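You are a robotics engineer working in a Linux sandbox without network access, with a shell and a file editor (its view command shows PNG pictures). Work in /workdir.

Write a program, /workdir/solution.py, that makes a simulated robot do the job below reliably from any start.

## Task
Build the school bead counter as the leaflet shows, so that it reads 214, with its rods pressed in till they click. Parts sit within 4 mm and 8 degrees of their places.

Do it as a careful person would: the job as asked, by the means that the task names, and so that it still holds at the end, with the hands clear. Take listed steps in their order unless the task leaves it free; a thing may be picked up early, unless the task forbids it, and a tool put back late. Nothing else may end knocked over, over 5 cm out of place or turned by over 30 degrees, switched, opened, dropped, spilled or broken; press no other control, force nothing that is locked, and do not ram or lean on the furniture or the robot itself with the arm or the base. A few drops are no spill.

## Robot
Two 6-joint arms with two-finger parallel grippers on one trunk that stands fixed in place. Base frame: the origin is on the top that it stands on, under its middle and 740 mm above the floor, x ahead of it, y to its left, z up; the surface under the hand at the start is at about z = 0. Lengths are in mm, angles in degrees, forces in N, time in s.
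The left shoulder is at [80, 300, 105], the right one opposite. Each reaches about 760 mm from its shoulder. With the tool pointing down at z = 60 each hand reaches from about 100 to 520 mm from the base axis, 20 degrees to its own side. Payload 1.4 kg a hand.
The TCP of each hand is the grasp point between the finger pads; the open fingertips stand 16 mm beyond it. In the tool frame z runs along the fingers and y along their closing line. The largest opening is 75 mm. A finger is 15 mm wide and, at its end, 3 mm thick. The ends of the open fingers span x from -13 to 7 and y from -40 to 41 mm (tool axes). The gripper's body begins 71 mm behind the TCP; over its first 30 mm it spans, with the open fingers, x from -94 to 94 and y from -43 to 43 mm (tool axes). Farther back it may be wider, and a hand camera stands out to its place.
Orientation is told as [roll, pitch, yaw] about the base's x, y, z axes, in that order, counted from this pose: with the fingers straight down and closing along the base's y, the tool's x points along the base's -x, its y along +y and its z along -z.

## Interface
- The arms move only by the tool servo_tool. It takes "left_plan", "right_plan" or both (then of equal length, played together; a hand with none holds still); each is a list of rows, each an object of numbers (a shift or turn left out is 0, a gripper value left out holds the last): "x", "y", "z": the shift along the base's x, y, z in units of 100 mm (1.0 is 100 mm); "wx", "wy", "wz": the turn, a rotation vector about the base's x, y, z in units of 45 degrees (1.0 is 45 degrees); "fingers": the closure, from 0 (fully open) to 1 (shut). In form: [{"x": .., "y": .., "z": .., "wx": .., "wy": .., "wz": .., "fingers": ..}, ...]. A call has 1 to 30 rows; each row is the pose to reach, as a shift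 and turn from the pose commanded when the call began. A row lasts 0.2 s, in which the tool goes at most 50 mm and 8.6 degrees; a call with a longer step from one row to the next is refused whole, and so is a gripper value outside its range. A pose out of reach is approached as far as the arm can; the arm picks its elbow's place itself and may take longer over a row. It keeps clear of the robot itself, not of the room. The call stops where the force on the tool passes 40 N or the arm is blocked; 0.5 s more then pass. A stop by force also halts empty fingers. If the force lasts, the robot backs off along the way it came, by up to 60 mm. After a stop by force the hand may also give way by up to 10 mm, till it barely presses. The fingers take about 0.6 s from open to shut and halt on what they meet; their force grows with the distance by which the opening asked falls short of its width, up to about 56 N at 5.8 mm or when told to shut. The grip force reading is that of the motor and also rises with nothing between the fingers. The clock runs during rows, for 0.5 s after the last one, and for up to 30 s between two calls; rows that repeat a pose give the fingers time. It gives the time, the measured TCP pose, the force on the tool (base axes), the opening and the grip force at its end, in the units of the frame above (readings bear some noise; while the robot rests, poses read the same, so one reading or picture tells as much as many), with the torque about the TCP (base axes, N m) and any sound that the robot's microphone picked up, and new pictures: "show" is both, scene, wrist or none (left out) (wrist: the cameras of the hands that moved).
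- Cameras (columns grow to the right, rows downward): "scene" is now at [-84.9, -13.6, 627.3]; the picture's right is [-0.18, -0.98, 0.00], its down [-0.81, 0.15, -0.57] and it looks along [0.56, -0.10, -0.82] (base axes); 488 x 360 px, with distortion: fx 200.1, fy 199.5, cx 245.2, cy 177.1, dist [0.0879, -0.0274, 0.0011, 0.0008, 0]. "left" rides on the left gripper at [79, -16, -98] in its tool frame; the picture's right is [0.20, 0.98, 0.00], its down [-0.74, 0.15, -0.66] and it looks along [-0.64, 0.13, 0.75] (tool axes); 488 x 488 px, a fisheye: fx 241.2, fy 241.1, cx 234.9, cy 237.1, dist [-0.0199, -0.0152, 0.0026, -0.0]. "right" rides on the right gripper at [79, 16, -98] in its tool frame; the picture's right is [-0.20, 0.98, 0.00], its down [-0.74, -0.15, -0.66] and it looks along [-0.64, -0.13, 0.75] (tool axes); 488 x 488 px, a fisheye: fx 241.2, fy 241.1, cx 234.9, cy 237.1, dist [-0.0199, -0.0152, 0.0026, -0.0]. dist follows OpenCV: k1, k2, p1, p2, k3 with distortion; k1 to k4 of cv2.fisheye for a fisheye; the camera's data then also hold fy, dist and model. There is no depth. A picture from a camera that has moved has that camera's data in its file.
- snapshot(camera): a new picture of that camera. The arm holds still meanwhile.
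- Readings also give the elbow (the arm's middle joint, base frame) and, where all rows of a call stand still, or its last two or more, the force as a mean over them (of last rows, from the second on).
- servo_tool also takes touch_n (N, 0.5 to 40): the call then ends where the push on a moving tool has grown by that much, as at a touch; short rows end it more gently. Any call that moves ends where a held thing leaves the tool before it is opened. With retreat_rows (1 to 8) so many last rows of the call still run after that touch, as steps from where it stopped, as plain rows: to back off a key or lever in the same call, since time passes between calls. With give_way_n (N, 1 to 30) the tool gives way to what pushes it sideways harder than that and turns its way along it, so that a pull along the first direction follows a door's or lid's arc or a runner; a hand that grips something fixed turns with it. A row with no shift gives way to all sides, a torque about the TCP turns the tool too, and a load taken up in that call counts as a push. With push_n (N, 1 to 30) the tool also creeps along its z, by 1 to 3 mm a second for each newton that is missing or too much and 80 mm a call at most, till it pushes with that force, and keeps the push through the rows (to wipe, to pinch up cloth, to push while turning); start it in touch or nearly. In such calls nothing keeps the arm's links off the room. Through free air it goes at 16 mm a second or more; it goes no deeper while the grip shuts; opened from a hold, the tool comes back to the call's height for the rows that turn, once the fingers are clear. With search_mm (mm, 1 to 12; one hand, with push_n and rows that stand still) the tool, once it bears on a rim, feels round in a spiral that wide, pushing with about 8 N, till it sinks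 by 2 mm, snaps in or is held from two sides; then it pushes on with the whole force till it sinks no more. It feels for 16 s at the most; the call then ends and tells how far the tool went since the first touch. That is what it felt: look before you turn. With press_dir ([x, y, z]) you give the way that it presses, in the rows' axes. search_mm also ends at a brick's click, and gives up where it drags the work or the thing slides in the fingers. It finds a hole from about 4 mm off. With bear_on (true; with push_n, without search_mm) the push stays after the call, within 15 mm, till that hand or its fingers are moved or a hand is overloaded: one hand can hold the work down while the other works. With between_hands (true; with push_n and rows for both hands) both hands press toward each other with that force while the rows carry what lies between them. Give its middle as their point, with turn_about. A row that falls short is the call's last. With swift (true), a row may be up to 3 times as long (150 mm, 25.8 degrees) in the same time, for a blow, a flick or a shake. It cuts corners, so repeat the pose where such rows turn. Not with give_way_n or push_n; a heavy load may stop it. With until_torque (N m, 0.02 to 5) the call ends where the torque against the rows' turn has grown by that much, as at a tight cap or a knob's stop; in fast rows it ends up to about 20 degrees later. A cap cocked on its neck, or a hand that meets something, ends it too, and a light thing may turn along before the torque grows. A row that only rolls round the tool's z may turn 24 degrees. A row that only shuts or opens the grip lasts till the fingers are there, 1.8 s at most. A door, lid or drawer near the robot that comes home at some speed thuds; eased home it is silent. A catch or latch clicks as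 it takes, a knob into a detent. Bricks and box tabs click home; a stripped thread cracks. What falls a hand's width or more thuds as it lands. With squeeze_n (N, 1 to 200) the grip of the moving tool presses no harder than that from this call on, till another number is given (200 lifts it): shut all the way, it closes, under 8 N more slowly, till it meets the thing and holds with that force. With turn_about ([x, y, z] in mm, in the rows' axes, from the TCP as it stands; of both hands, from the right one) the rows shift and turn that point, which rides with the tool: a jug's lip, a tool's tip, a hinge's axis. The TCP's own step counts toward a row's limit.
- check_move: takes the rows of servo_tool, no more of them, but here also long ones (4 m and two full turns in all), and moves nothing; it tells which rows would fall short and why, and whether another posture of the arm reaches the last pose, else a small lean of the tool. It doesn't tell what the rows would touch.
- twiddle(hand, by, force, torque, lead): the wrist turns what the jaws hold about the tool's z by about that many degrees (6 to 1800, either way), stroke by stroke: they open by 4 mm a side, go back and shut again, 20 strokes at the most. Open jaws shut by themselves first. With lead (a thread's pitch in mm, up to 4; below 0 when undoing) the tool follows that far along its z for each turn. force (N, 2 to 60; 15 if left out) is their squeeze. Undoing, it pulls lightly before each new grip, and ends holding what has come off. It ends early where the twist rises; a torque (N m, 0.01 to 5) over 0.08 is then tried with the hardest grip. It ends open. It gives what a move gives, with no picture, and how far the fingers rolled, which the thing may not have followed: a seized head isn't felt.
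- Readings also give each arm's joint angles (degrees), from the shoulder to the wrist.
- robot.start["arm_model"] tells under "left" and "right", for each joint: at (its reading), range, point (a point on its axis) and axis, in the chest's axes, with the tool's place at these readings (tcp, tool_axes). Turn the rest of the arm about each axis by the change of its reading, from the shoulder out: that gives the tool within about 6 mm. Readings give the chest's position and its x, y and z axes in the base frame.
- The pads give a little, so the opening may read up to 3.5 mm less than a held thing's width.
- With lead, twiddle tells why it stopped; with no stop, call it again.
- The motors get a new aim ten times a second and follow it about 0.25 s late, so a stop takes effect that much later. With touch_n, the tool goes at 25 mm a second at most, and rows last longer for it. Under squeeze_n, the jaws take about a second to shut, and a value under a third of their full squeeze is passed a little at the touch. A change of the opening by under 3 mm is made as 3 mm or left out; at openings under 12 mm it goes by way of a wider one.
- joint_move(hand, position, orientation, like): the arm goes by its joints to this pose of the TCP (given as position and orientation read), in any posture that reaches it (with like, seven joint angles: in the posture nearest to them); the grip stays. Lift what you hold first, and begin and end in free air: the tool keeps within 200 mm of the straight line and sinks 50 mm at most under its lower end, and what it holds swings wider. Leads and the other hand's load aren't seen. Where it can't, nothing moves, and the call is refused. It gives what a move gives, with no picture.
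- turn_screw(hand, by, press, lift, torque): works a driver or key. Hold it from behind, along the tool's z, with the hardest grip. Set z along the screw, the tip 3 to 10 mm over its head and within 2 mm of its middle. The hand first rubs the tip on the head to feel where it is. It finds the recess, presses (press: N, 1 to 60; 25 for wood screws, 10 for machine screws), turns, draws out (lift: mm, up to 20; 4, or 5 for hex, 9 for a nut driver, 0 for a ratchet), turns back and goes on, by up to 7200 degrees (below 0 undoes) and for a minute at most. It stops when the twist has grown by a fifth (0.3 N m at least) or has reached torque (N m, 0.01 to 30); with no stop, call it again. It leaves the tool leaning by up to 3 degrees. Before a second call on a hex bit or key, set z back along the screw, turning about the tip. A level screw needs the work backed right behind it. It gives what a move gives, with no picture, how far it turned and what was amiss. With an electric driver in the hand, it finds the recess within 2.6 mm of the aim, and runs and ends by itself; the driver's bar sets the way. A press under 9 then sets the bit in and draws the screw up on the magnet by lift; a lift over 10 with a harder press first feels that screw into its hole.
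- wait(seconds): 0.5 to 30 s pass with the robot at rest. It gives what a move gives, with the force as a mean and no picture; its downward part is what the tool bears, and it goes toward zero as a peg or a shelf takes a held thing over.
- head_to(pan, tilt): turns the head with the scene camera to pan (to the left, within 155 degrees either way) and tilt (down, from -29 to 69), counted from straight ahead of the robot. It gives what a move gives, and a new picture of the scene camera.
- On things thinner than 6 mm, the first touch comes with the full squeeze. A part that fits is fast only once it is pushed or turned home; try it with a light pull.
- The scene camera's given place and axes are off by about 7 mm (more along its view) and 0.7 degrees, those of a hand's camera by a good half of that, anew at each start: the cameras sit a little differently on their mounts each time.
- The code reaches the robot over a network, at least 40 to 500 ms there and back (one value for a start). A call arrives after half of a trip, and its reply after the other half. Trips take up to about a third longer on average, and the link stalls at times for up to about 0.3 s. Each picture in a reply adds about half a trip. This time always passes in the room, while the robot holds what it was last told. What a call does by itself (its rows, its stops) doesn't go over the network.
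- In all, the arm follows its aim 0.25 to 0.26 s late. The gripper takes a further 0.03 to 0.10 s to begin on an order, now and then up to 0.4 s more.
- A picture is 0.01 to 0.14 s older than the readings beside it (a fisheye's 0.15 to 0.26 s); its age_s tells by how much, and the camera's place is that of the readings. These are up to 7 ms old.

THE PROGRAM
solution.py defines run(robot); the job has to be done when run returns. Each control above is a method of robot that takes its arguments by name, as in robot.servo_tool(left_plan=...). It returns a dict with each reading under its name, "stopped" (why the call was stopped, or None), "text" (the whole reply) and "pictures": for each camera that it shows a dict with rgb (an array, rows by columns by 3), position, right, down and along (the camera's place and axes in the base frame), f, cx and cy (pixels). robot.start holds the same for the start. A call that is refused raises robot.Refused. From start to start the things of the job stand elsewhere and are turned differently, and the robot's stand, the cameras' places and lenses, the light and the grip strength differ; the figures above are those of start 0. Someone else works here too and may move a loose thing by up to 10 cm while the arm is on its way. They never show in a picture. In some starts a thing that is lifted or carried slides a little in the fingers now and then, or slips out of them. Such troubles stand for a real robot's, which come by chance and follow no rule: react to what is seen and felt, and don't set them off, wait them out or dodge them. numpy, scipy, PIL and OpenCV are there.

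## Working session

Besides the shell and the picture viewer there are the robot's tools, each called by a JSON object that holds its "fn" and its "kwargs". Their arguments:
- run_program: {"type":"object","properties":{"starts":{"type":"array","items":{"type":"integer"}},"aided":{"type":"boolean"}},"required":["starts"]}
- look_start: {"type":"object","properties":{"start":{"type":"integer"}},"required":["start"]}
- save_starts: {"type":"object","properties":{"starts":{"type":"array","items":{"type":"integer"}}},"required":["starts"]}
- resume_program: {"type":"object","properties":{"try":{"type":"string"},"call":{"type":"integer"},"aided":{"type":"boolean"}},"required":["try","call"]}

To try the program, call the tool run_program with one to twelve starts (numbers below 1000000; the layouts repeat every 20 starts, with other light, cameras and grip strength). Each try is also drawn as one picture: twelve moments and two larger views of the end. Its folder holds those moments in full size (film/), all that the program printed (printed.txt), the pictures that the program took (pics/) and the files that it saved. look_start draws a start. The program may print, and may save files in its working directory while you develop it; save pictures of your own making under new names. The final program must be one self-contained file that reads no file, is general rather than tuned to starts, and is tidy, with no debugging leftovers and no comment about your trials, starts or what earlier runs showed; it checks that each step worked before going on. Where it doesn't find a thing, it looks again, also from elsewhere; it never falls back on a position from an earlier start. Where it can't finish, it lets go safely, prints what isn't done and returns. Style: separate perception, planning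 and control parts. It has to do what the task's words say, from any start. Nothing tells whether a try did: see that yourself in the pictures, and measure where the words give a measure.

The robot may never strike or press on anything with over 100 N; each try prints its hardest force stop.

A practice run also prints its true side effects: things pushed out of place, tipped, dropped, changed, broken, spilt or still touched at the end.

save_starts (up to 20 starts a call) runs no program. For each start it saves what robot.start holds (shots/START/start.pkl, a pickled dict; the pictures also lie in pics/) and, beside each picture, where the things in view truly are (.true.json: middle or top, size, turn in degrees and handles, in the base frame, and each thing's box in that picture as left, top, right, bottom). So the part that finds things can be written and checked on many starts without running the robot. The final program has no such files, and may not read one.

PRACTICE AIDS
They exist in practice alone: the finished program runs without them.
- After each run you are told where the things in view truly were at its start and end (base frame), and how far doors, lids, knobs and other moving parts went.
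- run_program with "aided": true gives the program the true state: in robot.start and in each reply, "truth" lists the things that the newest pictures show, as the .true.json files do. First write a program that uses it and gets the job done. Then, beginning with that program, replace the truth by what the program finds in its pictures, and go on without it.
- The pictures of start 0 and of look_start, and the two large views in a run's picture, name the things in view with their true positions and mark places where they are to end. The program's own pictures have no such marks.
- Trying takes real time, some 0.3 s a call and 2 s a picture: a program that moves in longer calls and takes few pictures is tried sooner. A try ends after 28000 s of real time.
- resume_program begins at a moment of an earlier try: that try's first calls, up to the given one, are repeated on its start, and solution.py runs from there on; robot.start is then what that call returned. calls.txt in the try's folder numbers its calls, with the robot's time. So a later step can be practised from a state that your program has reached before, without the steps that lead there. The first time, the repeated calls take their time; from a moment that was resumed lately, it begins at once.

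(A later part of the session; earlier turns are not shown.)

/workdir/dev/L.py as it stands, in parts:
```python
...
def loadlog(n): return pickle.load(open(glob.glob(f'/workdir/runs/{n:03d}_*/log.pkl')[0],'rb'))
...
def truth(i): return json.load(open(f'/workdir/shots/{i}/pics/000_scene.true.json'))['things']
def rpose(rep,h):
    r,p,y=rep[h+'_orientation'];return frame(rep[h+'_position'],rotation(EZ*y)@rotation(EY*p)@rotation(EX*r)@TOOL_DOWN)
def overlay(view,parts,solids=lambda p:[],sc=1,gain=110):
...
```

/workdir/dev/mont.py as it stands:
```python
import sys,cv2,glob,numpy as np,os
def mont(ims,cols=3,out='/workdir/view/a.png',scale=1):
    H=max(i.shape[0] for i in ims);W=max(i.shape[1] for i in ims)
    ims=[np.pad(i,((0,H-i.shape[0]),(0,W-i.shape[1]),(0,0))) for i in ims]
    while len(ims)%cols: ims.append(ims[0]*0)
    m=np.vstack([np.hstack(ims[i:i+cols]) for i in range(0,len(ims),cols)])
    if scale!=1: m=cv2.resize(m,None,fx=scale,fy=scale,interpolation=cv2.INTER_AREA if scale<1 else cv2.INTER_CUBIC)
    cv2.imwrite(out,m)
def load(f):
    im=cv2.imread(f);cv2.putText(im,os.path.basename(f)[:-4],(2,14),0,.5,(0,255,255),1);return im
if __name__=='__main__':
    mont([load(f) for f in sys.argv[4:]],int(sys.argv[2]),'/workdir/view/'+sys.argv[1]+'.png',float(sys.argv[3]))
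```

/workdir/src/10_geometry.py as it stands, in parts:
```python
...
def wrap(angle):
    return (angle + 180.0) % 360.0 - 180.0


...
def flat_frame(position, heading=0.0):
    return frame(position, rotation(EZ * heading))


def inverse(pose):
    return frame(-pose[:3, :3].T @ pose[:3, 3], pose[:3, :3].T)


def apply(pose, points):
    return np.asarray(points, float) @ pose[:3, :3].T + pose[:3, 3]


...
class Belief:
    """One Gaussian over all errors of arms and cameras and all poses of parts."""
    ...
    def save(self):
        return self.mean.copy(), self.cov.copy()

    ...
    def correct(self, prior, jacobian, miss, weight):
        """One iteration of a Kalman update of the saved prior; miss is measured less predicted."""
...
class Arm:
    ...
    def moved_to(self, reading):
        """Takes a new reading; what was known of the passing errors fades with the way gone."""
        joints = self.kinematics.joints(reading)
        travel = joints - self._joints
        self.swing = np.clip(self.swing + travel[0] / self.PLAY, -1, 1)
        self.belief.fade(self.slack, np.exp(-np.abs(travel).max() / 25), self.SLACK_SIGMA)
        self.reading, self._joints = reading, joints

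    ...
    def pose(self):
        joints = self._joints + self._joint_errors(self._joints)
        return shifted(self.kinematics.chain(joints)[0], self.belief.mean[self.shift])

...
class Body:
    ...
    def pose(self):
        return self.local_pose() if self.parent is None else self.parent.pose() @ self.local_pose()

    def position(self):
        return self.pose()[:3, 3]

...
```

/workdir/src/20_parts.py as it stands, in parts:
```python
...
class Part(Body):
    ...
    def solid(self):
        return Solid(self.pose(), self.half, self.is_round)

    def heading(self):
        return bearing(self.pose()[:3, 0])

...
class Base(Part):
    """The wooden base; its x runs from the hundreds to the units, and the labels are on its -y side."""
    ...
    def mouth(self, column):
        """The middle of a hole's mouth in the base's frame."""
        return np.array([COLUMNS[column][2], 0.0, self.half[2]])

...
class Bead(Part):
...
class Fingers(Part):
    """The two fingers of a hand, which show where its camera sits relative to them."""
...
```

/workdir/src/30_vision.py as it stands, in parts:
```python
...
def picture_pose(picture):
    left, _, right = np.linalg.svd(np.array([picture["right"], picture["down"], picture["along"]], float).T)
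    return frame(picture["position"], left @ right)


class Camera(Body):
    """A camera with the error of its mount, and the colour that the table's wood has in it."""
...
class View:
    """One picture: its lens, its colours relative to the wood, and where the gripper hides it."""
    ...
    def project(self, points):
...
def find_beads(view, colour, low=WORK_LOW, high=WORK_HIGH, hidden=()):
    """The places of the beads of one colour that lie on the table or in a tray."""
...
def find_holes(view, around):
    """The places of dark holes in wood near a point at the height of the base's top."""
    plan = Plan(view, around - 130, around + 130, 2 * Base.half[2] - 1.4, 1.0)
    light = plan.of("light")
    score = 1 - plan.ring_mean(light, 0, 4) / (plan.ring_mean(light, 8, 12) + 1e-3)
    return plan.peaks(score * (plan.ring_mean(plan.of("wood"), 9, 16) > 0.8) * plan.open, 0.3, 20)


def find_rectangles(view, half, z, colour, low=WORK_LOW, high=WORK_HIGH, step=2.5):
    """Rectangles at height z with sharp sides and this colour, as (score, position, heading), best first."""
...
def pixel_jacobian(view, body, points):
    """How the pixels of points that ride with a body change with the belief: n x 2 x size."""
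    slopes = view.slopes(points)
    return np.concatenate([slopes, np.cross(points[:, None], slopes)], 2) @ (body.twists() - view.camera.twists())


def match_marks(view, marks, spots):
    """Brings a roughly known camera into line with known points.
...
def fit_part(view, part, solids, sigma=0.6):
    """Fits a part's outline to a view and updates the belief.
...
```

```bash
cd /workdir; cat dev/L.py; cat dev/t1.py; cat dev/explib.py; cat solution.py | tail -60
```

```text
import glob,json,sys,pickle,time
for _f in sorted(glob.glob('/workdir/src/*.py')): exec(compile(open(_f).read(),_f,'exec'))
from mont import mont
np.set_printoptions(precision=2,suppress=True,linewidth=200)
def loadlog(n): return pickle.load(open(glob.glob(f'/workdir/runs/{n:03d}_*/log.pkl')[0],'rb'))
def start(i): return pickle.load(open(f'/workdir/shots/{i}/start.pkl','rb'))
def truth(i): return json.load(open(f'/workdir/shots/{i}/pics/000_scene.true.json'))['things']
def rpose(rep,h):
    r,p,y=rep[h+'_orientation'];return frame(rep[h+'_position'],rotation(EZ*y)@rotation(EY*p)@rotation(EX*r)@TOOL_DOWN)
def overlay(view,parts,solids=lambda p:[],sc=1,gain=110):
    im=np.clip(view.image[...,::-1]*gain*[.75,1,1.16],0,255).astype(np.uint8)
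    im=cv2.resize(im,None,fx=sc,fy=sc,interpolation=cv2.INTER_CUBIC)
    for p in parts:
        o=Outline(view,p,solids(p))
        if len(o.local)==0: continue
        pl,me=o.edges(3.);good=((np.abs(pl)<1)&(me>.25)).any(1)
        for u,g in zip(o.start,good):
            x,y=np.round((u+.5)*sc-.5).astype(int)
            if 0<=x<im.shape[1] and 0<=y<im.shape[0]: im[y:y+1+(sc>1),x:x+1+(sc>1)]=(255,255,0) if g else (255,0,255)
    return im
from L import *
# kinematics against the readings
for n in(3,4):
    E=[]
    for name,kw,rep in loadlog(n):
        for h,f in(('left',(60,300)),('right',(60,-300))):
            if h+'_position' in rep:
                k=Kinematics(f);T=rpose(rep,h);q=k.joints(T);qr=np.array(rep[h+'_joint angles'])[[0,1,3,4,5,6]]
                assert np.abs(k.chain(q)[0]-T).max()<1e-6
                if h=='right': E.append([q[0]-qr[0],*(q-qr)[1:4],abs(q[4])-abs(qr[4]-90),abs(q[5])-abs(qr[5])])
    print(np.mean(E,0),np.abs(E).max(0))
# scene detection
for i in range(20):
    s=start(i);b=Belief();cam=Camera(b,picture_pose(s['pictures']['scene']),[5]*3+[.5]*3);v=View(s['pictures']['scene'],cam);t0=time.time();T=truth(i)
    def near(p,name):
        c=[(np.linalg.norm(np.array(t['centre'][:2])-p[:2]),t.get('yaw')) for t in T if t['name']==name];return min(c) if c else (-1,0)
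    out=f'{i} '
    for name,half,z,col in[('bead counter base',Base.half,30,'wood'),('white bead tray',BEAD_TRAY,10,'white'),('blue top rail',Rail.half,18,'blue')]:
        r=find_rectangles(v,half,z,col,step=3.);d,y=near(r[0][1],name);out+=f'| {r[0][0]:.2f}/{r[1][0]:.2f} d{d:.0f} a{wrap(2*(r[0][2]-y))/2:.0f} '
    for c in('red','yellow','green'): out+=f' {c[0]}'+str([int(near(p,c+' bead')[0]) for p in find_beads(v,c)])
    print(out,'%.1fs'%(time.time()-t0))
import pickle, time
class Rec:
    def __init__(s,robot):
        s.r=robot;s.last=dict(robot.start);s.log=[('start',{},robot.start)]
        s.kin={h:Kin(robot.start['arm_model'][h],np.array([0,0,105.])) for h in ('left','right')} if 'arm_model' in robot.start else None
        s.cmd={h:s.T(h) for h in ('left','right')}
    def call(s,name,tag='',**kw):
        rep=getattr(s.r,name)(**kw);s.log.append((name+':'+tag,kw,rep))
        s.last.update({k:v for k,v in rep.items() if k not in('pictures',)})
        return rep
    def T(s,h): return pose(rpy2R(s.last[h+'_orientation']),s.last[h+'_position'])
    def save(s): pickle.dump(s.log,open('log.pkl','wb'))
    def rel(s,h,dp,dw=(0,0,0),fingers=None,step=35,hold=0,tag='',**kw):
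        dp=np.array(dp,float);dw=np.array(dw,float)
        n=int(max(1,np.ceil(np.linalg.norm(dp)/step),np.ceil(np.linalg.norm(dw)/7)))
        rows=[]
        for i in list(range(1,n+1))+[n]*hold:
            p=dp*i/n/100;w=dw*i/n/45
            row=dict(x=p[0],y=p[1],z=p[2],wx=w[0],wy=w[1],wz=w[2])
            row={k:float(v) for k,v in row.items()}
            if fingers is not None: row['fingers']=fingers
            rows.append(row)
        s.cmd[h]=pose(rv(np.radians(dw))@s.cmd[h][:3,:3],s.cmd[h][:3,3]+dp)
        rep=s.call('servo_tool',tag,**{h+'_plan':rows},**kw)
        if rep['stopped']: print('STOP',tag,rep['stopped'])
        return rep
    def goto(s,h,p,R,**kw):
        C=s.cmd[h]
        return s.rel(h,np.array(p)-C[:3,3],np.degrees(logR(R@C[:3,:3].T)),**kw)
    def err(s,h,p,R):
        T=s.T(h);return np.array(p)-T[:3,3],np.degrees(logR(R@T[:3,:3].T))
    def snap(s,cam,tag=''): return s.call('snapshot',tag,camera=cam)
np.set_printoptions(precision=1,suppress=True,linewidth=200)
        return q,np.linalg.norm(e)
def tool_R(az,tilt,roll=0): return Rz(az)@Ry(-tilt)@Rz(roll)@DOWN
import pickle, time
class Rec:
    def __init__(s,robot):
        s.r=robot;s.last=dict(robot.start);s.log=[('start',{},robot.start)]
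        s.kin={h:Kin(robot.start['arm_model'][h],np.array([0,0,105.])) for h in ('left','right')} if 'arm_model' in robot.start else None
        s.cmd={h:s.T(h) for h in ('left','right')}
    def call(s,name,tag='',**kw):
        rep=getattr(s.r,name)(**kw);s.log.append((name+':'+tag,kw,rep))
        s.last.update({k:v for k,v in rep.items() if k not in('pictures',)})
        return rep
    def T(s,h): return pose(rpy2R(s.last[h+'_orientation']),s.last[h+'_position'])
    def save(s): pickle.dump(s.log,open('log.pkl','wb'))
    def rel(s,h,dp,dw=(0,0,0),fingers=None,step=35,hold=0,tag='',**kw):
        dp=np.array(dp,float);dw=np.array(dw,float)
        n=int(max(1,np.ceil(np.linalg.norm(dp)/step),np.ceil(np.linalg.norm(dw)/7)))
        rows=[]
        for i in list(range(1,n+1))+[n]*hold:
            p=dp*i/n/100;w=dw*i/n/45
            row=dict(x=p[0],y=p[1],z=p[2],wx=w[0],wy=w[1],wz=w[2])
            row={k:float(v) for k,v in row.items()}
            if fingers is not None: row['fingers']=fingers
            rows.append(row)
        s.cmd[h]=pose(rv(np.radians(dw))@s.cmd[h][:3,:3],s.cmd[h][:3,3]+dp)
        rep=s.call('servo_tool',tag,**{h+'_plan':rows},**kw)
        if rep['stopped']: print('STOP',tag,rep['stopped'])
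        return rep
    def goto(s,h,p,R,**kw):
        C=s.cmd[h]
        return s.rel(h,np.array(p)-C[:3,3],np.degrees(logR(R@C[:3,:3].T)),**kw)
    def err(s,h,p,R):
        T=s.T(h);return np.array(p)-T[:3,3],np.degrees(logR(R@T[:3,:3].T))
    def snap(s,cam,tag=''): return s.call('snapshot',tag,camera=cam)
np.set_printoptions(precision=1,suppress=True,linewidth=200)
def run(robot):
    r=Rec(robot);h='right';k=r.kin[h]
    try:
        r.goto(h,[400,-296,170],tool_R(0,15))
        r.goto(h,[380,-280,230],tool_R(5,28))
        p=np.array([272,-135,100.]);R=tool_R(38,15)
        r.goto(h,p+[0,0,100],tool_R(38,25));r.goto(h,p,R,hold=2);r.snap(h,'ref')
        q0,_=k.ik(pose(R,p))
        for j in range(6):
            for sg in(1,-1):
                q=q0.copy();q[j]+=sg*5;T=k.fk(q)
                r.goto(h,T[:3,3],T[:3,:3]);r.goto(h,p,R,hold=2);r.snap(h,f'play{j}{sg}')
        r.goto(h,[272,-135,200],tool_R(38,40))
        for f in(0,.3,.55,.87,1):
            rep=r.rel(h,[0,0,0],fingers=f,hold=4);print(f,rep['right_grip_width'],rep['right_finger_force']);r.snap(h,f'fing{f}')
        r.rel(h,[0,0,0],fingers=.5,hold=4)
        r.goto(h,[330,-110,120],tool_R(0,0))
        L='left'
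        r.goto(L,[400,296,190],tool_R(0,25))
        for pp,az,t in[([330,40,190],-70,50),([380,30,120],-80,40),([260,30,200],-60,50)]:
            rep=r.goto(L,pp,tool_R(az,t),hold=2);print(r.err(L,pp,tool_R(az,t)));r.snap(L,'side')
        r.goto(L,[330,40,190],tool_R(-70,50))
        for a in(-45,-90,45,90):
            r.goto(h,[330,-110,120],tool_R(a,0),hold=2);r.snap(L,f'side{a}')
    finally: r.save()
```

```bash
cd /workdir; cat dev/e1.py; ls runs/*; python3 -c "
import sys; sys.path.insert(0,'dev')
from L import *
for i,(n,kw,rep) in enumerate(loadlog(3)):
    print(i,n,list(rep.get('pictures',{}).keys()), rep.get('right_position'),rep.get('right_orientation'))
print(json.dumps(truth(14))[:3500])
"
```

```text
def run(robot):
    r=Rec(robot);h='right'
    try:
        r.goto(h,[400,-296,170],tool_R(0,15))
        r.goto(h,[380,-280,230],tool_R(5,28))
        B=np.array([282,-141,30.]);az0=np.degrees(np.arctan2(B[1]+300,B[0]-60))
        poses=[(0,0,200,25,0),(0,0,120,15,0),(0,0,70,10,0),(0,0,70,25,0),(0,0,90,10,-45),(0,0,90,10,-90),(0,0,90,10,45),(0,0,90,10,90),(0,0,90,10,0),
               (-60,0,120,10,0),(40,0,120,10,0),(0,80,120,20,-20),(0,-40,170,20,20),(0,0,170,20,0),(0,0,170,40,0),(0,0,120,15,0)]
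        for dx,dy,z,tilt,roll in poses:
            p=np.array([B[0]+dx,B[1]+dy,z]);az=np.degrees(np.arctan2(p[1]+300,p[0]-60));R=tool_R(az,tilt,roll)
            r.goto(h,p,R,hold=1);rep=r.snap(h,'survey')
            print(p,tilt,roll,'err',*r.err(h,p,R),'F',rep.get(h+'_contact_force'),rep.get(h+'_joint angles'))
        print(rep['text']);print(rep.keys())
        for ax in range(3):
            for d in [1]*6+[-1]*10+[1]*4:
                v=np.zeros(3);v[ax]=d*1.0;a=r.T(h);rep=r.rel(h,v,tag='step')
                print(ax,d,'moved',r.T(h)[:3,3]-a[:3,3],'err',*r.err(h,r.cmd[h][:3,3],r.cmd[h][:3,:3]),'F',rep[h+'_contact_force'],rep['time_s'])
        # beads
        for p,tilt in [([235,52,110],15),([235,52,50],15),([260,110,120],25)]:
            az=np.degrees(np.arctan2(p[1]+300,p[0]-60));R=tool_R(az,tilt)
            r.goto(h,p,R,hold=1);rep=r.snap(h,'beads');print(p,*r.err(h,p,R))
        r.goto(h,[280,-140,220],tool_R(35,25))
        r.goto(h,[316,-395,220],tool_R(-20,25),hold=1);r.snap(h,'rods');r.snap('scene')
        r.goto(h,[316,-395,185],tool_R(-20,15),hold=1);r.snap(h,'rods')
        # leaflet
        r.goto(h,[316,-395,220],tool_R(-20,25))
        r.goto(h,[400,-130,200],tool_R(20,50),hold=1);r.snap(h,'leaflet');r.snap('scene')
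    finally: r.save()
runs/002_start1:
pics

runs/003_start14:
calls.txt
film
film.png
log.pkl
pics
printed.txt
solution.py

runs/004_start14:
calls.txt
film
film.png
log.pkl
pics
printed.txt
solution.py
0 start ['scene', 'right', 'left'] [399.1, -296.5, 116.1] [0.3, 1.6, -0.1]
1 servo_tool: [] [399.6, -295.7, 169.4] [0.2, -14.5, 0.1]
2 servo_tool: [] [379.8, -280.1, 231.4] [-0.3, -27.9, 4.7]
3 servo_tool: [] [281.0, -141.1, 199.6] [0.3, -24.8, 35.5]
4 snapshot:survey ['right'] None None
5 servo_tool: [] [281.9, -141.1, 121.7] [0.3, -15.3, 35.4]
6 snapshot:survey ['right'] None None
7 servo_tool: [] [282.8, -141.5, 72.5] [0.1, -10.2, 35.5]
8 snapshot:survey ['right'] None None
9 servo_tool: [] [282.4, -141.8, 69.6] [0.0, -24.4, 35.4]
10 snapshot:survey ['right'] None None
11 servo_tool: [] [282.1, -141.3, 89.6] [7.1, -7.5, -9.5]
12 snapshot:survey ['right'] None None
13 servo_tool: [] [281.8, -140.7, 89.1] [9.8, 0.0, -54.0]
14 snapshot:survey ['right'] None None
15 servo_tool: [] [282.3, -140.4, 89.9] [-6.9, -7.1, 80.6]
16 snapshot:survey ['right'] None None
17 servo_tool: [] [281.4, -141.6, 89.0] [-9.4, -0.1, 125.2]
18 snapshot:survey ['right'] None None
19 servo_tool: [] [282.0, -142.3, 89.6] [-0.1, -10.0, 35.9]
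20 snapshot:survey ['right'] None None
21 servo_tool: [] [224.3, -141.1, 119.5] [0.2, -10.1, 44.0]
22 snapshot:survey ['right'] None None
23 servo_tool: [] [323.7, -141.1, 119.5] [0.2, -10.6, 31.7]
24 snapshot:survey ['right'] None None
25 servo_tool: [] [282.7, -62.2, 119.2] [6.7, -18.2, 26.1]
26 snapshot:survey ['right'] None None
27 servo_tool: [] [282.4, -180.7, 169.3] [-6.9, -18.9, 49.1]
28 snapshot:survey ['right'] None None
29 servo_tool: [] [281.0, -142.8, 169.4] [-0.1, -19.7, 35.5]
30 snapshot:survey ['right'] None None
31 servo_tool: [] [281.7, -141.1, 170.1] [-0.2, -39.5, 35.6]
32 snapshot:survey ['right'] None None
33 servo_tool: [] [281.8, -140.5, 120.6] [0.2, -15.4, 35.7]
34 snapshot:survey ['right'] None None
35 servo_tool:step [] [282.2, -140.7, 120.1] [0.2, -15.3, 35.7]
36 servo_tool:step [] [283.2, -141.0, 119.9] [0.2, -15.2, 35.6]
37 servo_tool:step [] [283.7, -140.5, 119.3] [0.2, -15.1, 35.6]
38 servo_tool:step [] [284.3, -140.8, 119.8] [0.2, -15.2, 35.6]
39 servo_tool:step [] [285.9, -140.5, 120.7] [0.2, -15.3, 35.6]
40 servo_tool:step [] [286.5, -140.7, 120.3] [0.2, -15.3, 35.6]
41 servo_tool:step [] [286.4, -140.6, 120.3] [0.2, -15.3, 35.6]
42 servo_tool:step [] [286.3, -140.4, 120.4] [0.2, -15.3, 35.6]
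43 servo_tool:step [] [285.9, -139.9, 120.5] [0.2, -15.3, 35.7]
44 servo_tool:step [] [284.7, -140.8, 119.4] [0.2, -15.1, 35.8]
45 servo_tool:step [] [284.5, -140.6, 120.0] [0.2, -15.2, 35.8]
46 servo_tool:step [] [284.3, -140.5, 119.8] [0.2, -15.1, 35.8]
47 servo_tool:step [] [282.2, -140.8, 119.1] [0.2, -15.0, 35.8]
48 servo_tool:step [] [281.6, -140.2, 119.3] [0.2, -15.1, 35.8]
49 servo_tool:step [] [280.1, -140.8, 119.9] [0.2, -15.2, 35.8]
50 servo_tool:step [] [278.8, -140.1, 119.7] [0.3, -15.1, 35.8]
51 servo_tool:step [] [279.3, -140.6, 119.7] [0.3, -15.1, 35.7]
52 servo_tool:step [] [279.4, -140.4, 119.5] [0.3, -15.1, 35.7]
53 servo_tool:step [] [279.8, -140.0, 120.0] [0.3, -15.2, 35.7]
54 servo_tool:step [] [280.1, -140.6, 119.6] [0.3, -15.1, 35.7]
55 servo_tool:step [] [281.0, -140.1, 120.7] [0.3, -15.2, 35.6]
56 servo_tool:step [] [280.2, -139.1, 119.6] [0.3, -15.1, 35.8]
57 servo_tool:step [] [281.2, -138.2, 120.3] [0.3, -15.2, 35.8]
58 servo_tool:step [] [281.4, -137.7, 119.8] [0.3, -15.1, 35.8]
59 servo_tool:step [] [281.2, -137.0, 119.4] [0.3, -15.0, 35.8]
60 servo_tool:step [] [281.1, -135.7, 120.5] [0.3, -15.2, 35.8]
61 servo_tool:step [] [281.3, -136.0, 120.5] [0.3, -15.2, 35.8]
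62 servo_tool:step [] [281.4, -136.3, 120.2] [0.3, -15.2, 35.7]
63 servo_tool:step [] [281.8, -136.8, 120.2] [0.4, -15.2, 35.6]
64 servo_tool:step [] [282.0, -137.2, 120.3] [0.3, -15.2, 35.6]
65 servo_tool:step [] [282.2, -138.9, 120.2] [0.3, -15.1, 35.5]
66 servo_tool:step [] [282.4, -139.0, 120.0] [0.3, -15.1, 35.5]
67 servo_tool:step [] [282.3, -140.3, 119.6] [0.2, -15.0, 35.5]
68 servo_tool:step [] [282.5, -141.3, 119.6] [0.2, -15.1, 35.5]
69 servo_tool:step [] [282.4, -142.5, 119.8] [0.1, -15.1, 35.6]
70 servo_tool:step [] [282.3, -142.8, 120.2] [0.2, -15.2, 35.6]
71 servo_tool:step [] [282.0, -142.6, 119.9] [0.1, -15.1, 35.6]
72 servo_tool:step [] [281.7, -142.1, 119.7] [0.1, -15.1, 35.7]
73 servo_tool:step [] [281.6, -141.9, 119.7] [0.1, -15.1, 35.7]
74 servo_tool:step [] [281.6, -141.6, 120.1] [0.1, -15.1, 35.8]
75 servo_tool:step [] [281.6, -141.6, 120.1] [0.1, -15.1, 35.8]
76 servo_tool:step [] [281.9, -140.9, 121.4] [0.1, -15.3, 35.8]
77 servo_tool:step [] [281.7, -141.0, 122.7] [0.1, -15.2, 35.8]
78 servo_tool:step [] [281.9, -141.2, 122.6] [0.1, -15.2, 35.8]
79 servo_tool:step [] [281.8, -141.2, 123.8] [0.1, -15.2, 35.8]
80 servo_tool:step [] [282.0, -141.4, 124.8] [0.1, -15.2, 35.8]
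81 servo_tool:step [] [282.0, -141.4, 124.8] [0.1, -15.2, 35.8]
82 servo_tool:step [] [282.1, -141.3, 124.7] [0.1, -15.2, 35.8]
83 servo_tool:step [] [282.0, -141.4, 124.7] [0.1, -15.2, 35.8]
84 servo_tool:step [] [281.9, -141.2, 123.9] [0.1, -15.2, 35.8]
85 servo_tool:step [] [282.1, -141.4, 122.7] [0.2, -15.2, 35.7]
86 servo_tool:step [] [281.8, -141.4, 122.4] [0.1, -15.2, 35.7]
87 servo_tool:step [] [282.0, -140.8, 120.7] [0.1, -15.3, 35.8]
88 servo_tool:step [] [281.9, -141.7, 119.9] [0.2, -15.2, 35.7]
89 servo_tool:step [] [282.2, -141.4, 118.7] [0.2, -15.2, 35.7]
90 servo_tool:step [] [281.3, -141.5, 117.3] [0.1, -15.1, 35.8]
91 servo_tool:step [] [281.3, -141.5, 117.2] [0.1, -15.1, 35.8]
92 servo_tool:step [] [282.0, -142.1, 117.4] [0.2, -15.1, 35.6]
93 servo_tool:step [] [281.9, -141.0, 118.6] [0.1, -15.2, 35.8]
94 servo_tool:step [] [281.9, -141.3, 118.7] [0.2, -15.2, 35.7]
95 servo_tool: [] [235.4, 51.7, 110.4] [0.0, -15.6, 63.4]
96 snapshot:beads ['right'] None None
97 servo_tool: [] [235.2, 53.0, 53.2] [0.0, -15.5, 63.4]
98 snapshot:beads ['right'] None None
99 servo_tool: [] [261.0, 109.0, 121.1] [-0.2, -25.3, 64.0]
100 snapshot:beads ['right'] None None
101 servo_tool: [] [281.2, -139.5, 217.6] [0.2, -24.6, 35.0]
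102 servo_tool: [] [315.6, -394.3, 219.2] [0.0, -24.8, -19.7]
103 snapshot:rods ['right'] None None
104 snapshot: ['scene'] None None
105 servo_tool: [] [316.2, -394.9, 185.8] [0.1, -15.3, -20.0]
106 snapshot:rods ['right'] None None
107 servo_tool: [] [316.4, -394.9, 219.4] [0.1, -24.8, -19.8]
108 servo_tool: [] [399.7, -130.2, 201.8] [0.6, -49.9, 19.5]
109 snapshot:leaflet ['right'] None None
110 snapshot: ['scene'] None None
[{"name": "bead counter base", "centre": [282.0, -141.0, 15.0], "size": [200.0, 80.0, 30.0], "yaw": -87.0, "tilt": 0, "foot_top_z": [0.0, 30.0], "box": [194, 142, 266, 191]}, {"name": "red bead", "centre": [235.0, 148.0, 11.0], "size": [34.0, 34.0, 13.0], "yaw": -90.0, "tilt": 0, "foot_top_z": [4.0, 17.0], "box": [129, 208, 143, 222]}, {"name": "red bead", "centre": [235.0, 52.0, 11.0], "size": [34.0, 34.0, 13.0], "yaw": -90.0, "tilt": 0, "foot_top_z": [4.0, 17.0], "box": [165, 196, 179, 209]}, {"name": "yellow bead", "centre": [178.0, 176.0, 7.0], "size": [34.0, 34.0, 13.0], "yaw": 161.0, "tilt": 0, "foot_top_z": [0.0, 13.0], "box": [121, 233, 136, 247]}, {"name": "green bead", "centre": [291.0, 172.0, 11.0], "size": [34.0, 34.0, 13.0], "yaw": -90.0, "tilt": 0, "foot_top_z": [4.0, 17.0], "box": [116, 195, 130, 207]}, {"name": "green bead", "centre": [291.0, 124.0, 11.0], "size": [34.0, 34.0, 13.0], "yaw": -90.0, "tilt": 0, "foot_top_z": [4.0, 17.0], "box": [135, 188, 149, 201]}, {"name": "green bead", "centre": [291.0, 76.0, 11.0], "size": [34.0, 34.0, 13.0], "yaw": -90.0, "tilt": 0, "foot_top_z": [4.0, 17.0], "box": [152, 183, 165, 195]}, {"name": "green bead", "centre": [291.0, 28.0, 11.0], "size": [34.0, 34.0, 13.0], "yaw": -90.0, "tilt": 0, "foot_top_z": [4.0, 17.0], "box": [169, 177, 182, 189]}, {"name": "blue top rail", "centre": [244.0, -398.0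, 13.0], "size": [165.0, 26.0, 18.0], "yaw": -88.0, "tilt": 0, "foot_top_z": [4.0, 22.0], "box": [286, 140, 336, 164]}, {"name": "wooden counter rod", "centre": [314.0, -340.0, 81.0], "size": [10.0, 10.0, 150.0], "yaw": -88.0, "tilt": 0, "foot_top_z": [6.0, 156.0], "box": [283, 105, 294, 138]}, {"name": "wooden counter rod", "centre": [316.0, -395.0, 81.0], "size": [10.0, 10.0, 150.0], "yaw": -88.0, "tilt": 0, "foot_top_z": [6.0, 156.0]}, {"name": "wooden counter rod", "centre": [318.0, -450.0, 81.0], "size": [10.0, 10.0, 150.0], "yaw": -88.0, "tilt": 0, "foot_top_z": [6.0, 156.0]}, {"name": "teal t-shirt", "centre": [327.0, 369.0, 37.0], "corners": [[243.0, 414.0, 4.0], [223.0, 298.0, 5.0], [349.0, 290.0, 8.0], [433.0, 422.0, 6.0]], "top_z": 124.0, "own_corners": [[327.0, 289.0, 2.0], [316.0, 363.0, 1.0], [421.0, 418.0, 1.0], [244.0, 315.0, 1.0]], "lies_open": 0.19, "neck": [341.0, 453.0, 5.0], "box": [-9, 182, 84, 256]}, {"name": "white rod tray", "centre": [276.0, -397.0, 15.0], "size": [210.0, 155.0, 30.0], "yaw": -88.0, "tilt": 0, "foot_top_z": [0.0, 30.0], "box": [266, 124, 346, 174]}, {"name": "bead counter leaflet", "centre": [617.0, -149.0, 133.0], "size": [420.0, 193.0, 265.0], "yaw": -88.0, "tilt": 0, "foot_top_z": [0.0, 265.0], "box": [98, -8, 263, 134]}, {"name": "white bead tray", "centre": [263.0, 100.0, 7.0], "size": [215.0, 130.0, 13.0], "yaw": -90.0, "tilt": 0, "foot_top_z": [0.0, 13.0], "box": [107, 170, 195, 236]}]
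```

View /workdir/start0/pics/000_scene.png

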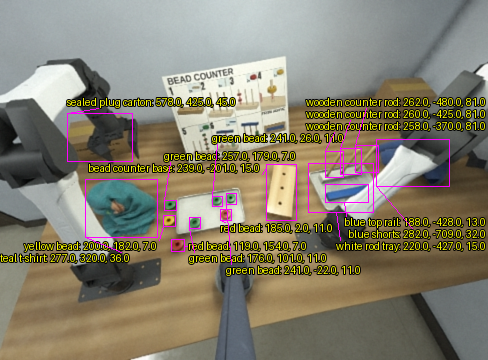

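```bash
cd /workdir/dev; cat > t2.py <<'EOF'
from L import *
log=loadlog(3);s=log[0][2];T=truth(14)
b=Belief()
arm=Arm(b,'right',(60,-300),rpose(s,'right'))
scene=Camera(b,picture_pose(s['pictures']['scene']),[6]*3+[.8]*3)
cam=Camera(b,inverse(rpose(s,'right'))@picture_pose(s['pictures']['right']),[2.5]*3+[.4]*3,arm)
fing=Fingers(b,arm)
v=View(s['pictures']['scene'],scene)
t0=time.time()
sc,p,h=find_rectangles(v,Base.half,30,'wood',np.array([120,-280]),np.array([360,40]),step=3.)[0];print(sc,p,h,time.time()-t0)
base=Base(b,flat_frame([p[0],p[1],15],h-180),[30,30,.01,.01,.01,5])
beads=[Bead(c,b,flat_frame([q[0],q[1],9]),[30,30,2,.01,.01,.01]) for c in('red','yellow','green') for q in find_beads(v,c)]
def observe(v,body,pt,pix,sig):
    prior=b.save()
    for _ in range(2):
        P=apply(body.pose(),pt)[None];J=pixel_jacobian(v,body,P)[0]
        b.correct(prior,J,pix-v.project(P)[0],np.full(2,1/sig**2))
px=[(o,pt,v.project(apply(o.pose(),pt))) for o,pt in [(base,base.mouth(0)),(base,base.mouth(2))]+[(x,np.zeros(3)) for x in beads]]
for o,pt,u in px: observe(v,o,pt,u,1.0)
print('scene base',fit_part(v,base,[]),base.support)
ims=[]
def rep_():
    out='base %s %.1f |'%(base.position()[:2]-[282,-141],wrap(2*(base.heading()+87))/2)
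    for x in beads:
        c=min((np.array(t['centre'],float) for t in T if t['name']==x.colour+' bead'),key=lambda c:np.linalg.norm(c-x.position()))
        out+=' '+str(np.round(x.position()-c-(base.position()-[282,-141,15]),1))
    return out
first=True
for i,(n,kw,rep) in enumerate(log):
    if 'right_position' in rep: arm.moved_to(rpose(rep,'right'));arm.opening=rep['right_grip_width']
    if 'right' in rep.get('pictures',{}) and i<102:
        t0=time.time()
        v=View(rep['pictures']['right'],cam,fing)
        f=fit_part(v,fing,[]);v=View(rep['pictures']['right'],cam,fing)
        if i==0: print('fing',f,fing.support,b.mean[cam.block]);ims.append(overlay(v,[fing]));continue
        if first:
            marks=[('hole',base,base.mouth(k)-1.4*EZ) for k in range(3)]+[(x.colour,x,np.zeros(3)) for x in beads]
            spots=[('hole',v.project(q)) for q in find_holes(v,base.position())]+[(c,v.project(q)) for c in('red','yellow','green') for q in find_beads(v,c)]
            print([s_[0] for s_ in spots],match_marks(v,marks,spots),time.time()-t0);first=False
        parts=[base]+beads
        sol=lambda p:[o.solid() for o in parts if o is not p]
        res=[(fit_part(v,p,sol(p)),round(getattr(p,'support',0),2)) for p in parts]
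        print(i,f,round(fing.support,2),''.join('-' if r is None else f' {"FT"[r]}{s_}' for r,s_ in res),'%.1fs'%(time.time()-t0))
        print('    ',rep_())
        ims.append(overlay(v,parts+[fing],sol))
print(b.mean[arm.offset],b.mean[arm.shift],b.mean[arm.sag],b.mean[cam.block])
mont(ims[:6],3,'/workdir/view/t2a.png',1);mont(ims[6:12],3,'/workdir/view/t2b.png',1);mont(ims[-6:],3,'/workdir/view/t2c.png',1)
EOF
cat mont.py; python3 t2.py
```

```text
import sys,cv2,glob,numpy as np,os
def mont(ims,cols=3,out='/workdir/view/a.png',scale=1):
    H=max(i.shape[0] for i in ims);W=max(i.shape[1] for i in ims)
    ims=[np.pad(i,((0,H-i.shape[0]),(0,W-i.shape[1]),(0,0))) for i in ims]
    while len(ims)%cols: ims.append(ims[0]*0)
    m=np.vstack([np.hstack(ims[i:i+cols]) for i in range(0,len(ims),cols)])
    if scale!=1: m=cv2.resize(m,None,fx=scale,fy=scale,interpolation=cv2.INTER_AREA if scale<1 else cv2.INTER_CUBIC)
    cv2.imwrite(out,m)
def load(f):
    im=cv2.imread(f);cv2.putText(im,os.path.basename(f)[:-4],(2,14),0,.5,(0,255,255),1);return im
if __name__=='__main__':
    mont([load(f) for f in sys.argv[4:]],int(sys.argv[2]),'/workdir/view/'+sys.argv[1]+'.png',float(sys.argv[3]))
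0.8335576409147336 [ 275.37 -131.87   30.  ] 93.0 0.6744945049285889
scene base True 0.9015151515151515
fing True 0.8189655172413793 [-6.2  -0.42  4.56 -0.36  0.66 -0.21]
['hole', 'hole', 'hole', 'hole', 'hole', 'hole', 'hole', 'hole', 'hole', 'hole', 'hole', 'hole', 'red', 'red', 'yellow', 'green', 'green', 'green', 'green'] 10 1.9482340812683105
4 True 0.78  T0.86 T1.0 T1.0 T0.81 T0.84 T0.91 T0.86 T0.98 2.4s
     base [-7.18 10.77] -0.6 | [ 5.1  9.4 -2.4] [ 4.1  7.1 -4.3] [5.7 5.6 1.1] [ 7.1  9.1 -0.8] [ 5.8  7.3 -3.4] [ 6.5  8.2 -2.6] [ 5.2  5.4 -3.9]
6 True 0.83  T0.86 T1.0 T1.0 T0.69 T0.83 T0.86 T0.83 T0.92 0.6s
     base [-11.     8.02] -1.5 | [ 9.9 11.8 -3.4] [ 7.2  8.6 -4.6] [10.3  9.8 -0.7] [12.4 10.4 -1.8] [ 9.7  8.1 -4.2] [10.7  8.4 -2.6] [ 7.9  5.5 -3.8]
8 True 0.79  T0.84 T1.0 T1.0 T0.58 T0.86 T0.82 T0.76 T0.85 0.5s
     base [-12.04   7.29] -1.8 | [12.  13.5 -4.1] [ 8.4  8.9 -4.3] [12.2 12.9 -2.1] [14.7 11.2 -2.1] [11.3  8.4 -4.1] [12.8  9.5 -3.2] [ 9.   5.6 -3.7]
10 True 0.83  T0.83 T0.67 T1.0 T0.52 T0.8 T0.73 T0.69 T0.83 0.5s
     base [-10.63   7.3 ] -1.3 | [ 9.6 12.7 -3.4] [ 6.6  7.6 -3.2] [ 9.8 11.5 -1.5] [12.4 11.6 -2. ] [ 9.2  7.6 -3.1] [10.6  9.4 -2.7] [ 7.4  5.1 -2.9]
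12 True 0.83  T0.83---- T1.0- T0.98 0.3s
     base [-10.94   7.14] -1.3 | [ 9.7 12.6 -3.8] [ 6.7  7.5 -3.3] [10.  11.4 -1.7] [12.5 11.4 -2.4] [ 9.3  7.5 -3.4] [10.7  9.2 -3.1] [ 7.3  4.7 -2.9]
14 True 0.83  T0.66------- 0.2s
     base [-10.95   7.04] -1.3 | [ 9.5 12.6 -3.9] [ 6.5  7.5 -3.4] [ 9.7 11.4 -1.8] [12.3 11.5 -2.6] [ 9.1  7.6 -3.5] [10.5  9.3 -3.2] [ 7.1  4.7 -3. ]
16 True 0.81  T0.74---- T0.79 T1.0 T0.9 0.3s
     base [-10.7    7.27] -1.2 | [ 8.8 12.6 -3.9] [ 6.   7.5 -3.4] [ 8.9 11.3 -1.9] [11.6 11.6 -2.7] [ 8.5  7.5 -3.5] [10.   9.7 -3.4] [ 6.7  4.8 -3.1]
18 True 0.83  T0.85- T0.83---- T0.86 0.3s
     base [-10.48   7.5 ] -1.1 | [ 8.1 12.2 -3.8] [ 5.4  6.7 -3.1] [ 8.2 10.7 -1.7] [10.7 11.3 -2.7] [ 7.9  7.4 -3.5] [ 9.3  9.5 -3.4] [ 6.2  4.6 -2.9]
20 True 0.82  T0.85 T1.0 T1.0 T0.61 T0.84 T0.83 T0.82 T0.92 0.4s
     base [-10.43   7.49] -1.1 | [ 8.3 13.  -4.2] [ 5.5  7.1 -3.3] [ 8.3 11.1 -2. ] [10.9 11.8 -2.8] [ 8.1  7.8 -3.7] [ 9.5 10.1 -3.7] [ 6.3  4.9 -3.1]
22 True 0.79  T0.84 T1.0 T1.0 T0.67---- 0.4s
     base [-10.67   7.31] -1.2 | [ 9.  13.1 -4.2] [ 6.   7.  -3.2] [ 8.9 11.7 -2.2] [11.7 11.8 -2.9] [ 8.6  7.8 -3.7] [10.1 10.  -3.7] [ 6.7  4.8 -3.1]
24 True 0.84  T0.81 T1.0 T1.0- T0.82 T0.83 T0.88 T0.94 0.5s
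     base [-10.17   7.59] -1.1 | [ 8.1 12.8 -4.3] [ 5.4  6.9 -3.3] [ 8.  11.2 -2.2] [10.7 11.7 -3. ] [ 7.8  7.5 -3.6] [ 9.2  9.6 -3.6] [ 6.1  4.7 -3.1]
26 True 0.84  T0.82 T1.0 T1.0 T0.61 T0.95 T0.93 T0.89 T1.0 0.6s
     base [-10.54   7.11] -1.3 | [ 9.2 12.8 -4.4] [ 6.1  6.8 -3.3] [ 9.1 11.5 -2.3] [11.8 11.4 -3.1] [ 8.5  6.7 -3.4] [10.   8.9 -3.4] [ 6.6  4.1 -2.8]
28 True 0.84  T0.85 T1.0 T1.0 T0.71 T0.88 T0.88 T0.83 T0.92 0.6s
     base [-10.65   7.24] -1.3 | [ 9.5 13.2 -4.6] [ 6.3  6.9 -3.4] [ 9.5 11.7 -2.4] [12.2 11.7 -3.3] [ 8.8  6.9 -3.6] [10.4  9.2 -3.6] [ 6.8  4.2 -3. ]
30 True 0.84  T0.86 T1.0 T1.0 T0.73 T0.86 T0.89 T0.86 T0.94 0.6s
     base [-10.57   7.35] -1.3 | [ 9.4 13.3 -4.8] [ 6.2  7.  -3.6] [ 9.2 11.9 -2.6] [12.1 12.  -3.5] [ 8.7  7.1 -3.8] [10.3  9.4 -3.8] [ 6.8  4.3 -3.1]
32 True 0.79  T0.83 T1.0 T1.0 T0.52 T0.97 T0.86 T0.83 T0.92 0.6s
     base [-10.69   7.11] -1.3 | [ 9.7 13.5 -4.8] [ 6.4  7.2 -3.6] [ 9.5 12.1 -2.6] [12.4 12.1 -3.5] [ 8.9  7.2 -3.8] [10.5  9.6 -3.8] [ 6.9  4.4 -3.1]
34 True 0.83  T0.86 T1.0 T1.0 T0.71 T0.82 T0.88 T0.83 T0.92 0.5s
     base [-10.75   7.01] -1.4 | [ 9.9 13.8 -5. ] [ 6.5  7.3 -3.7] [ 9.6 12.3 -2.7] [12.7 12.4 -3.6] [ 9.1  7.3 -3.9] [10.8  9.8 -4. ] [ 7.1  4.5 -3.2]
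96 True 0.78  T0.79 T0.95 T1.0 F0.44 T1.0 T1.0 T0.98 T1.0 0.5s
     base [-10.66   6.9 ] -1.3 | [ 9.4 13.6 -4.9] [ 6.2  7.3 -3.7] [ 9.2 12.  -2.6] [11.9 11.5 -3.2] [ 8.5  6.5 -3.3] [10.1  9.  -3.5] [ 6.7  4.1 -2.9]
98 True 0.77  T0.92 T1.0 T0.71 F0.2 T0.95 T0.73 T0.86 T0.79 0.7s
     base [-10.88   6.6 ] -1.4 | [ 9.8 13.4 -4.6] [ 6.5  7.  -3.4] [ 9.7 11.8 -2.3] [12.2 10.8 -2.8] [ 8.6  5.7 -2.8] [10.3  8.  -2.9] [ 6.7  3.4 -2.3]
100 True 0.78 - T0.71 T1.0 F0.33 T1.0 T1.0 T1.0 T1.0 0.7s
     base [-10.88   6.36] -1.4 | [ 9.9 12.7 -4.2] [ 6.5  6.8 -3.3] [ 9.9 11.6 -2.2] [12.2  9.9 -2.4] [ 8.6  5.4 -2.5] [10.3  7.5 -2.6] [ 6.8  3.4 -2.3]
[-0.9  -2.68 -0.8   4.25 -1.89  0.34] [-1.91 13.34 -7.42] [ 0.06  0.1  -0.21] [-6.22 -1.19  4.53 -0.53  0.77 -0.47]
```

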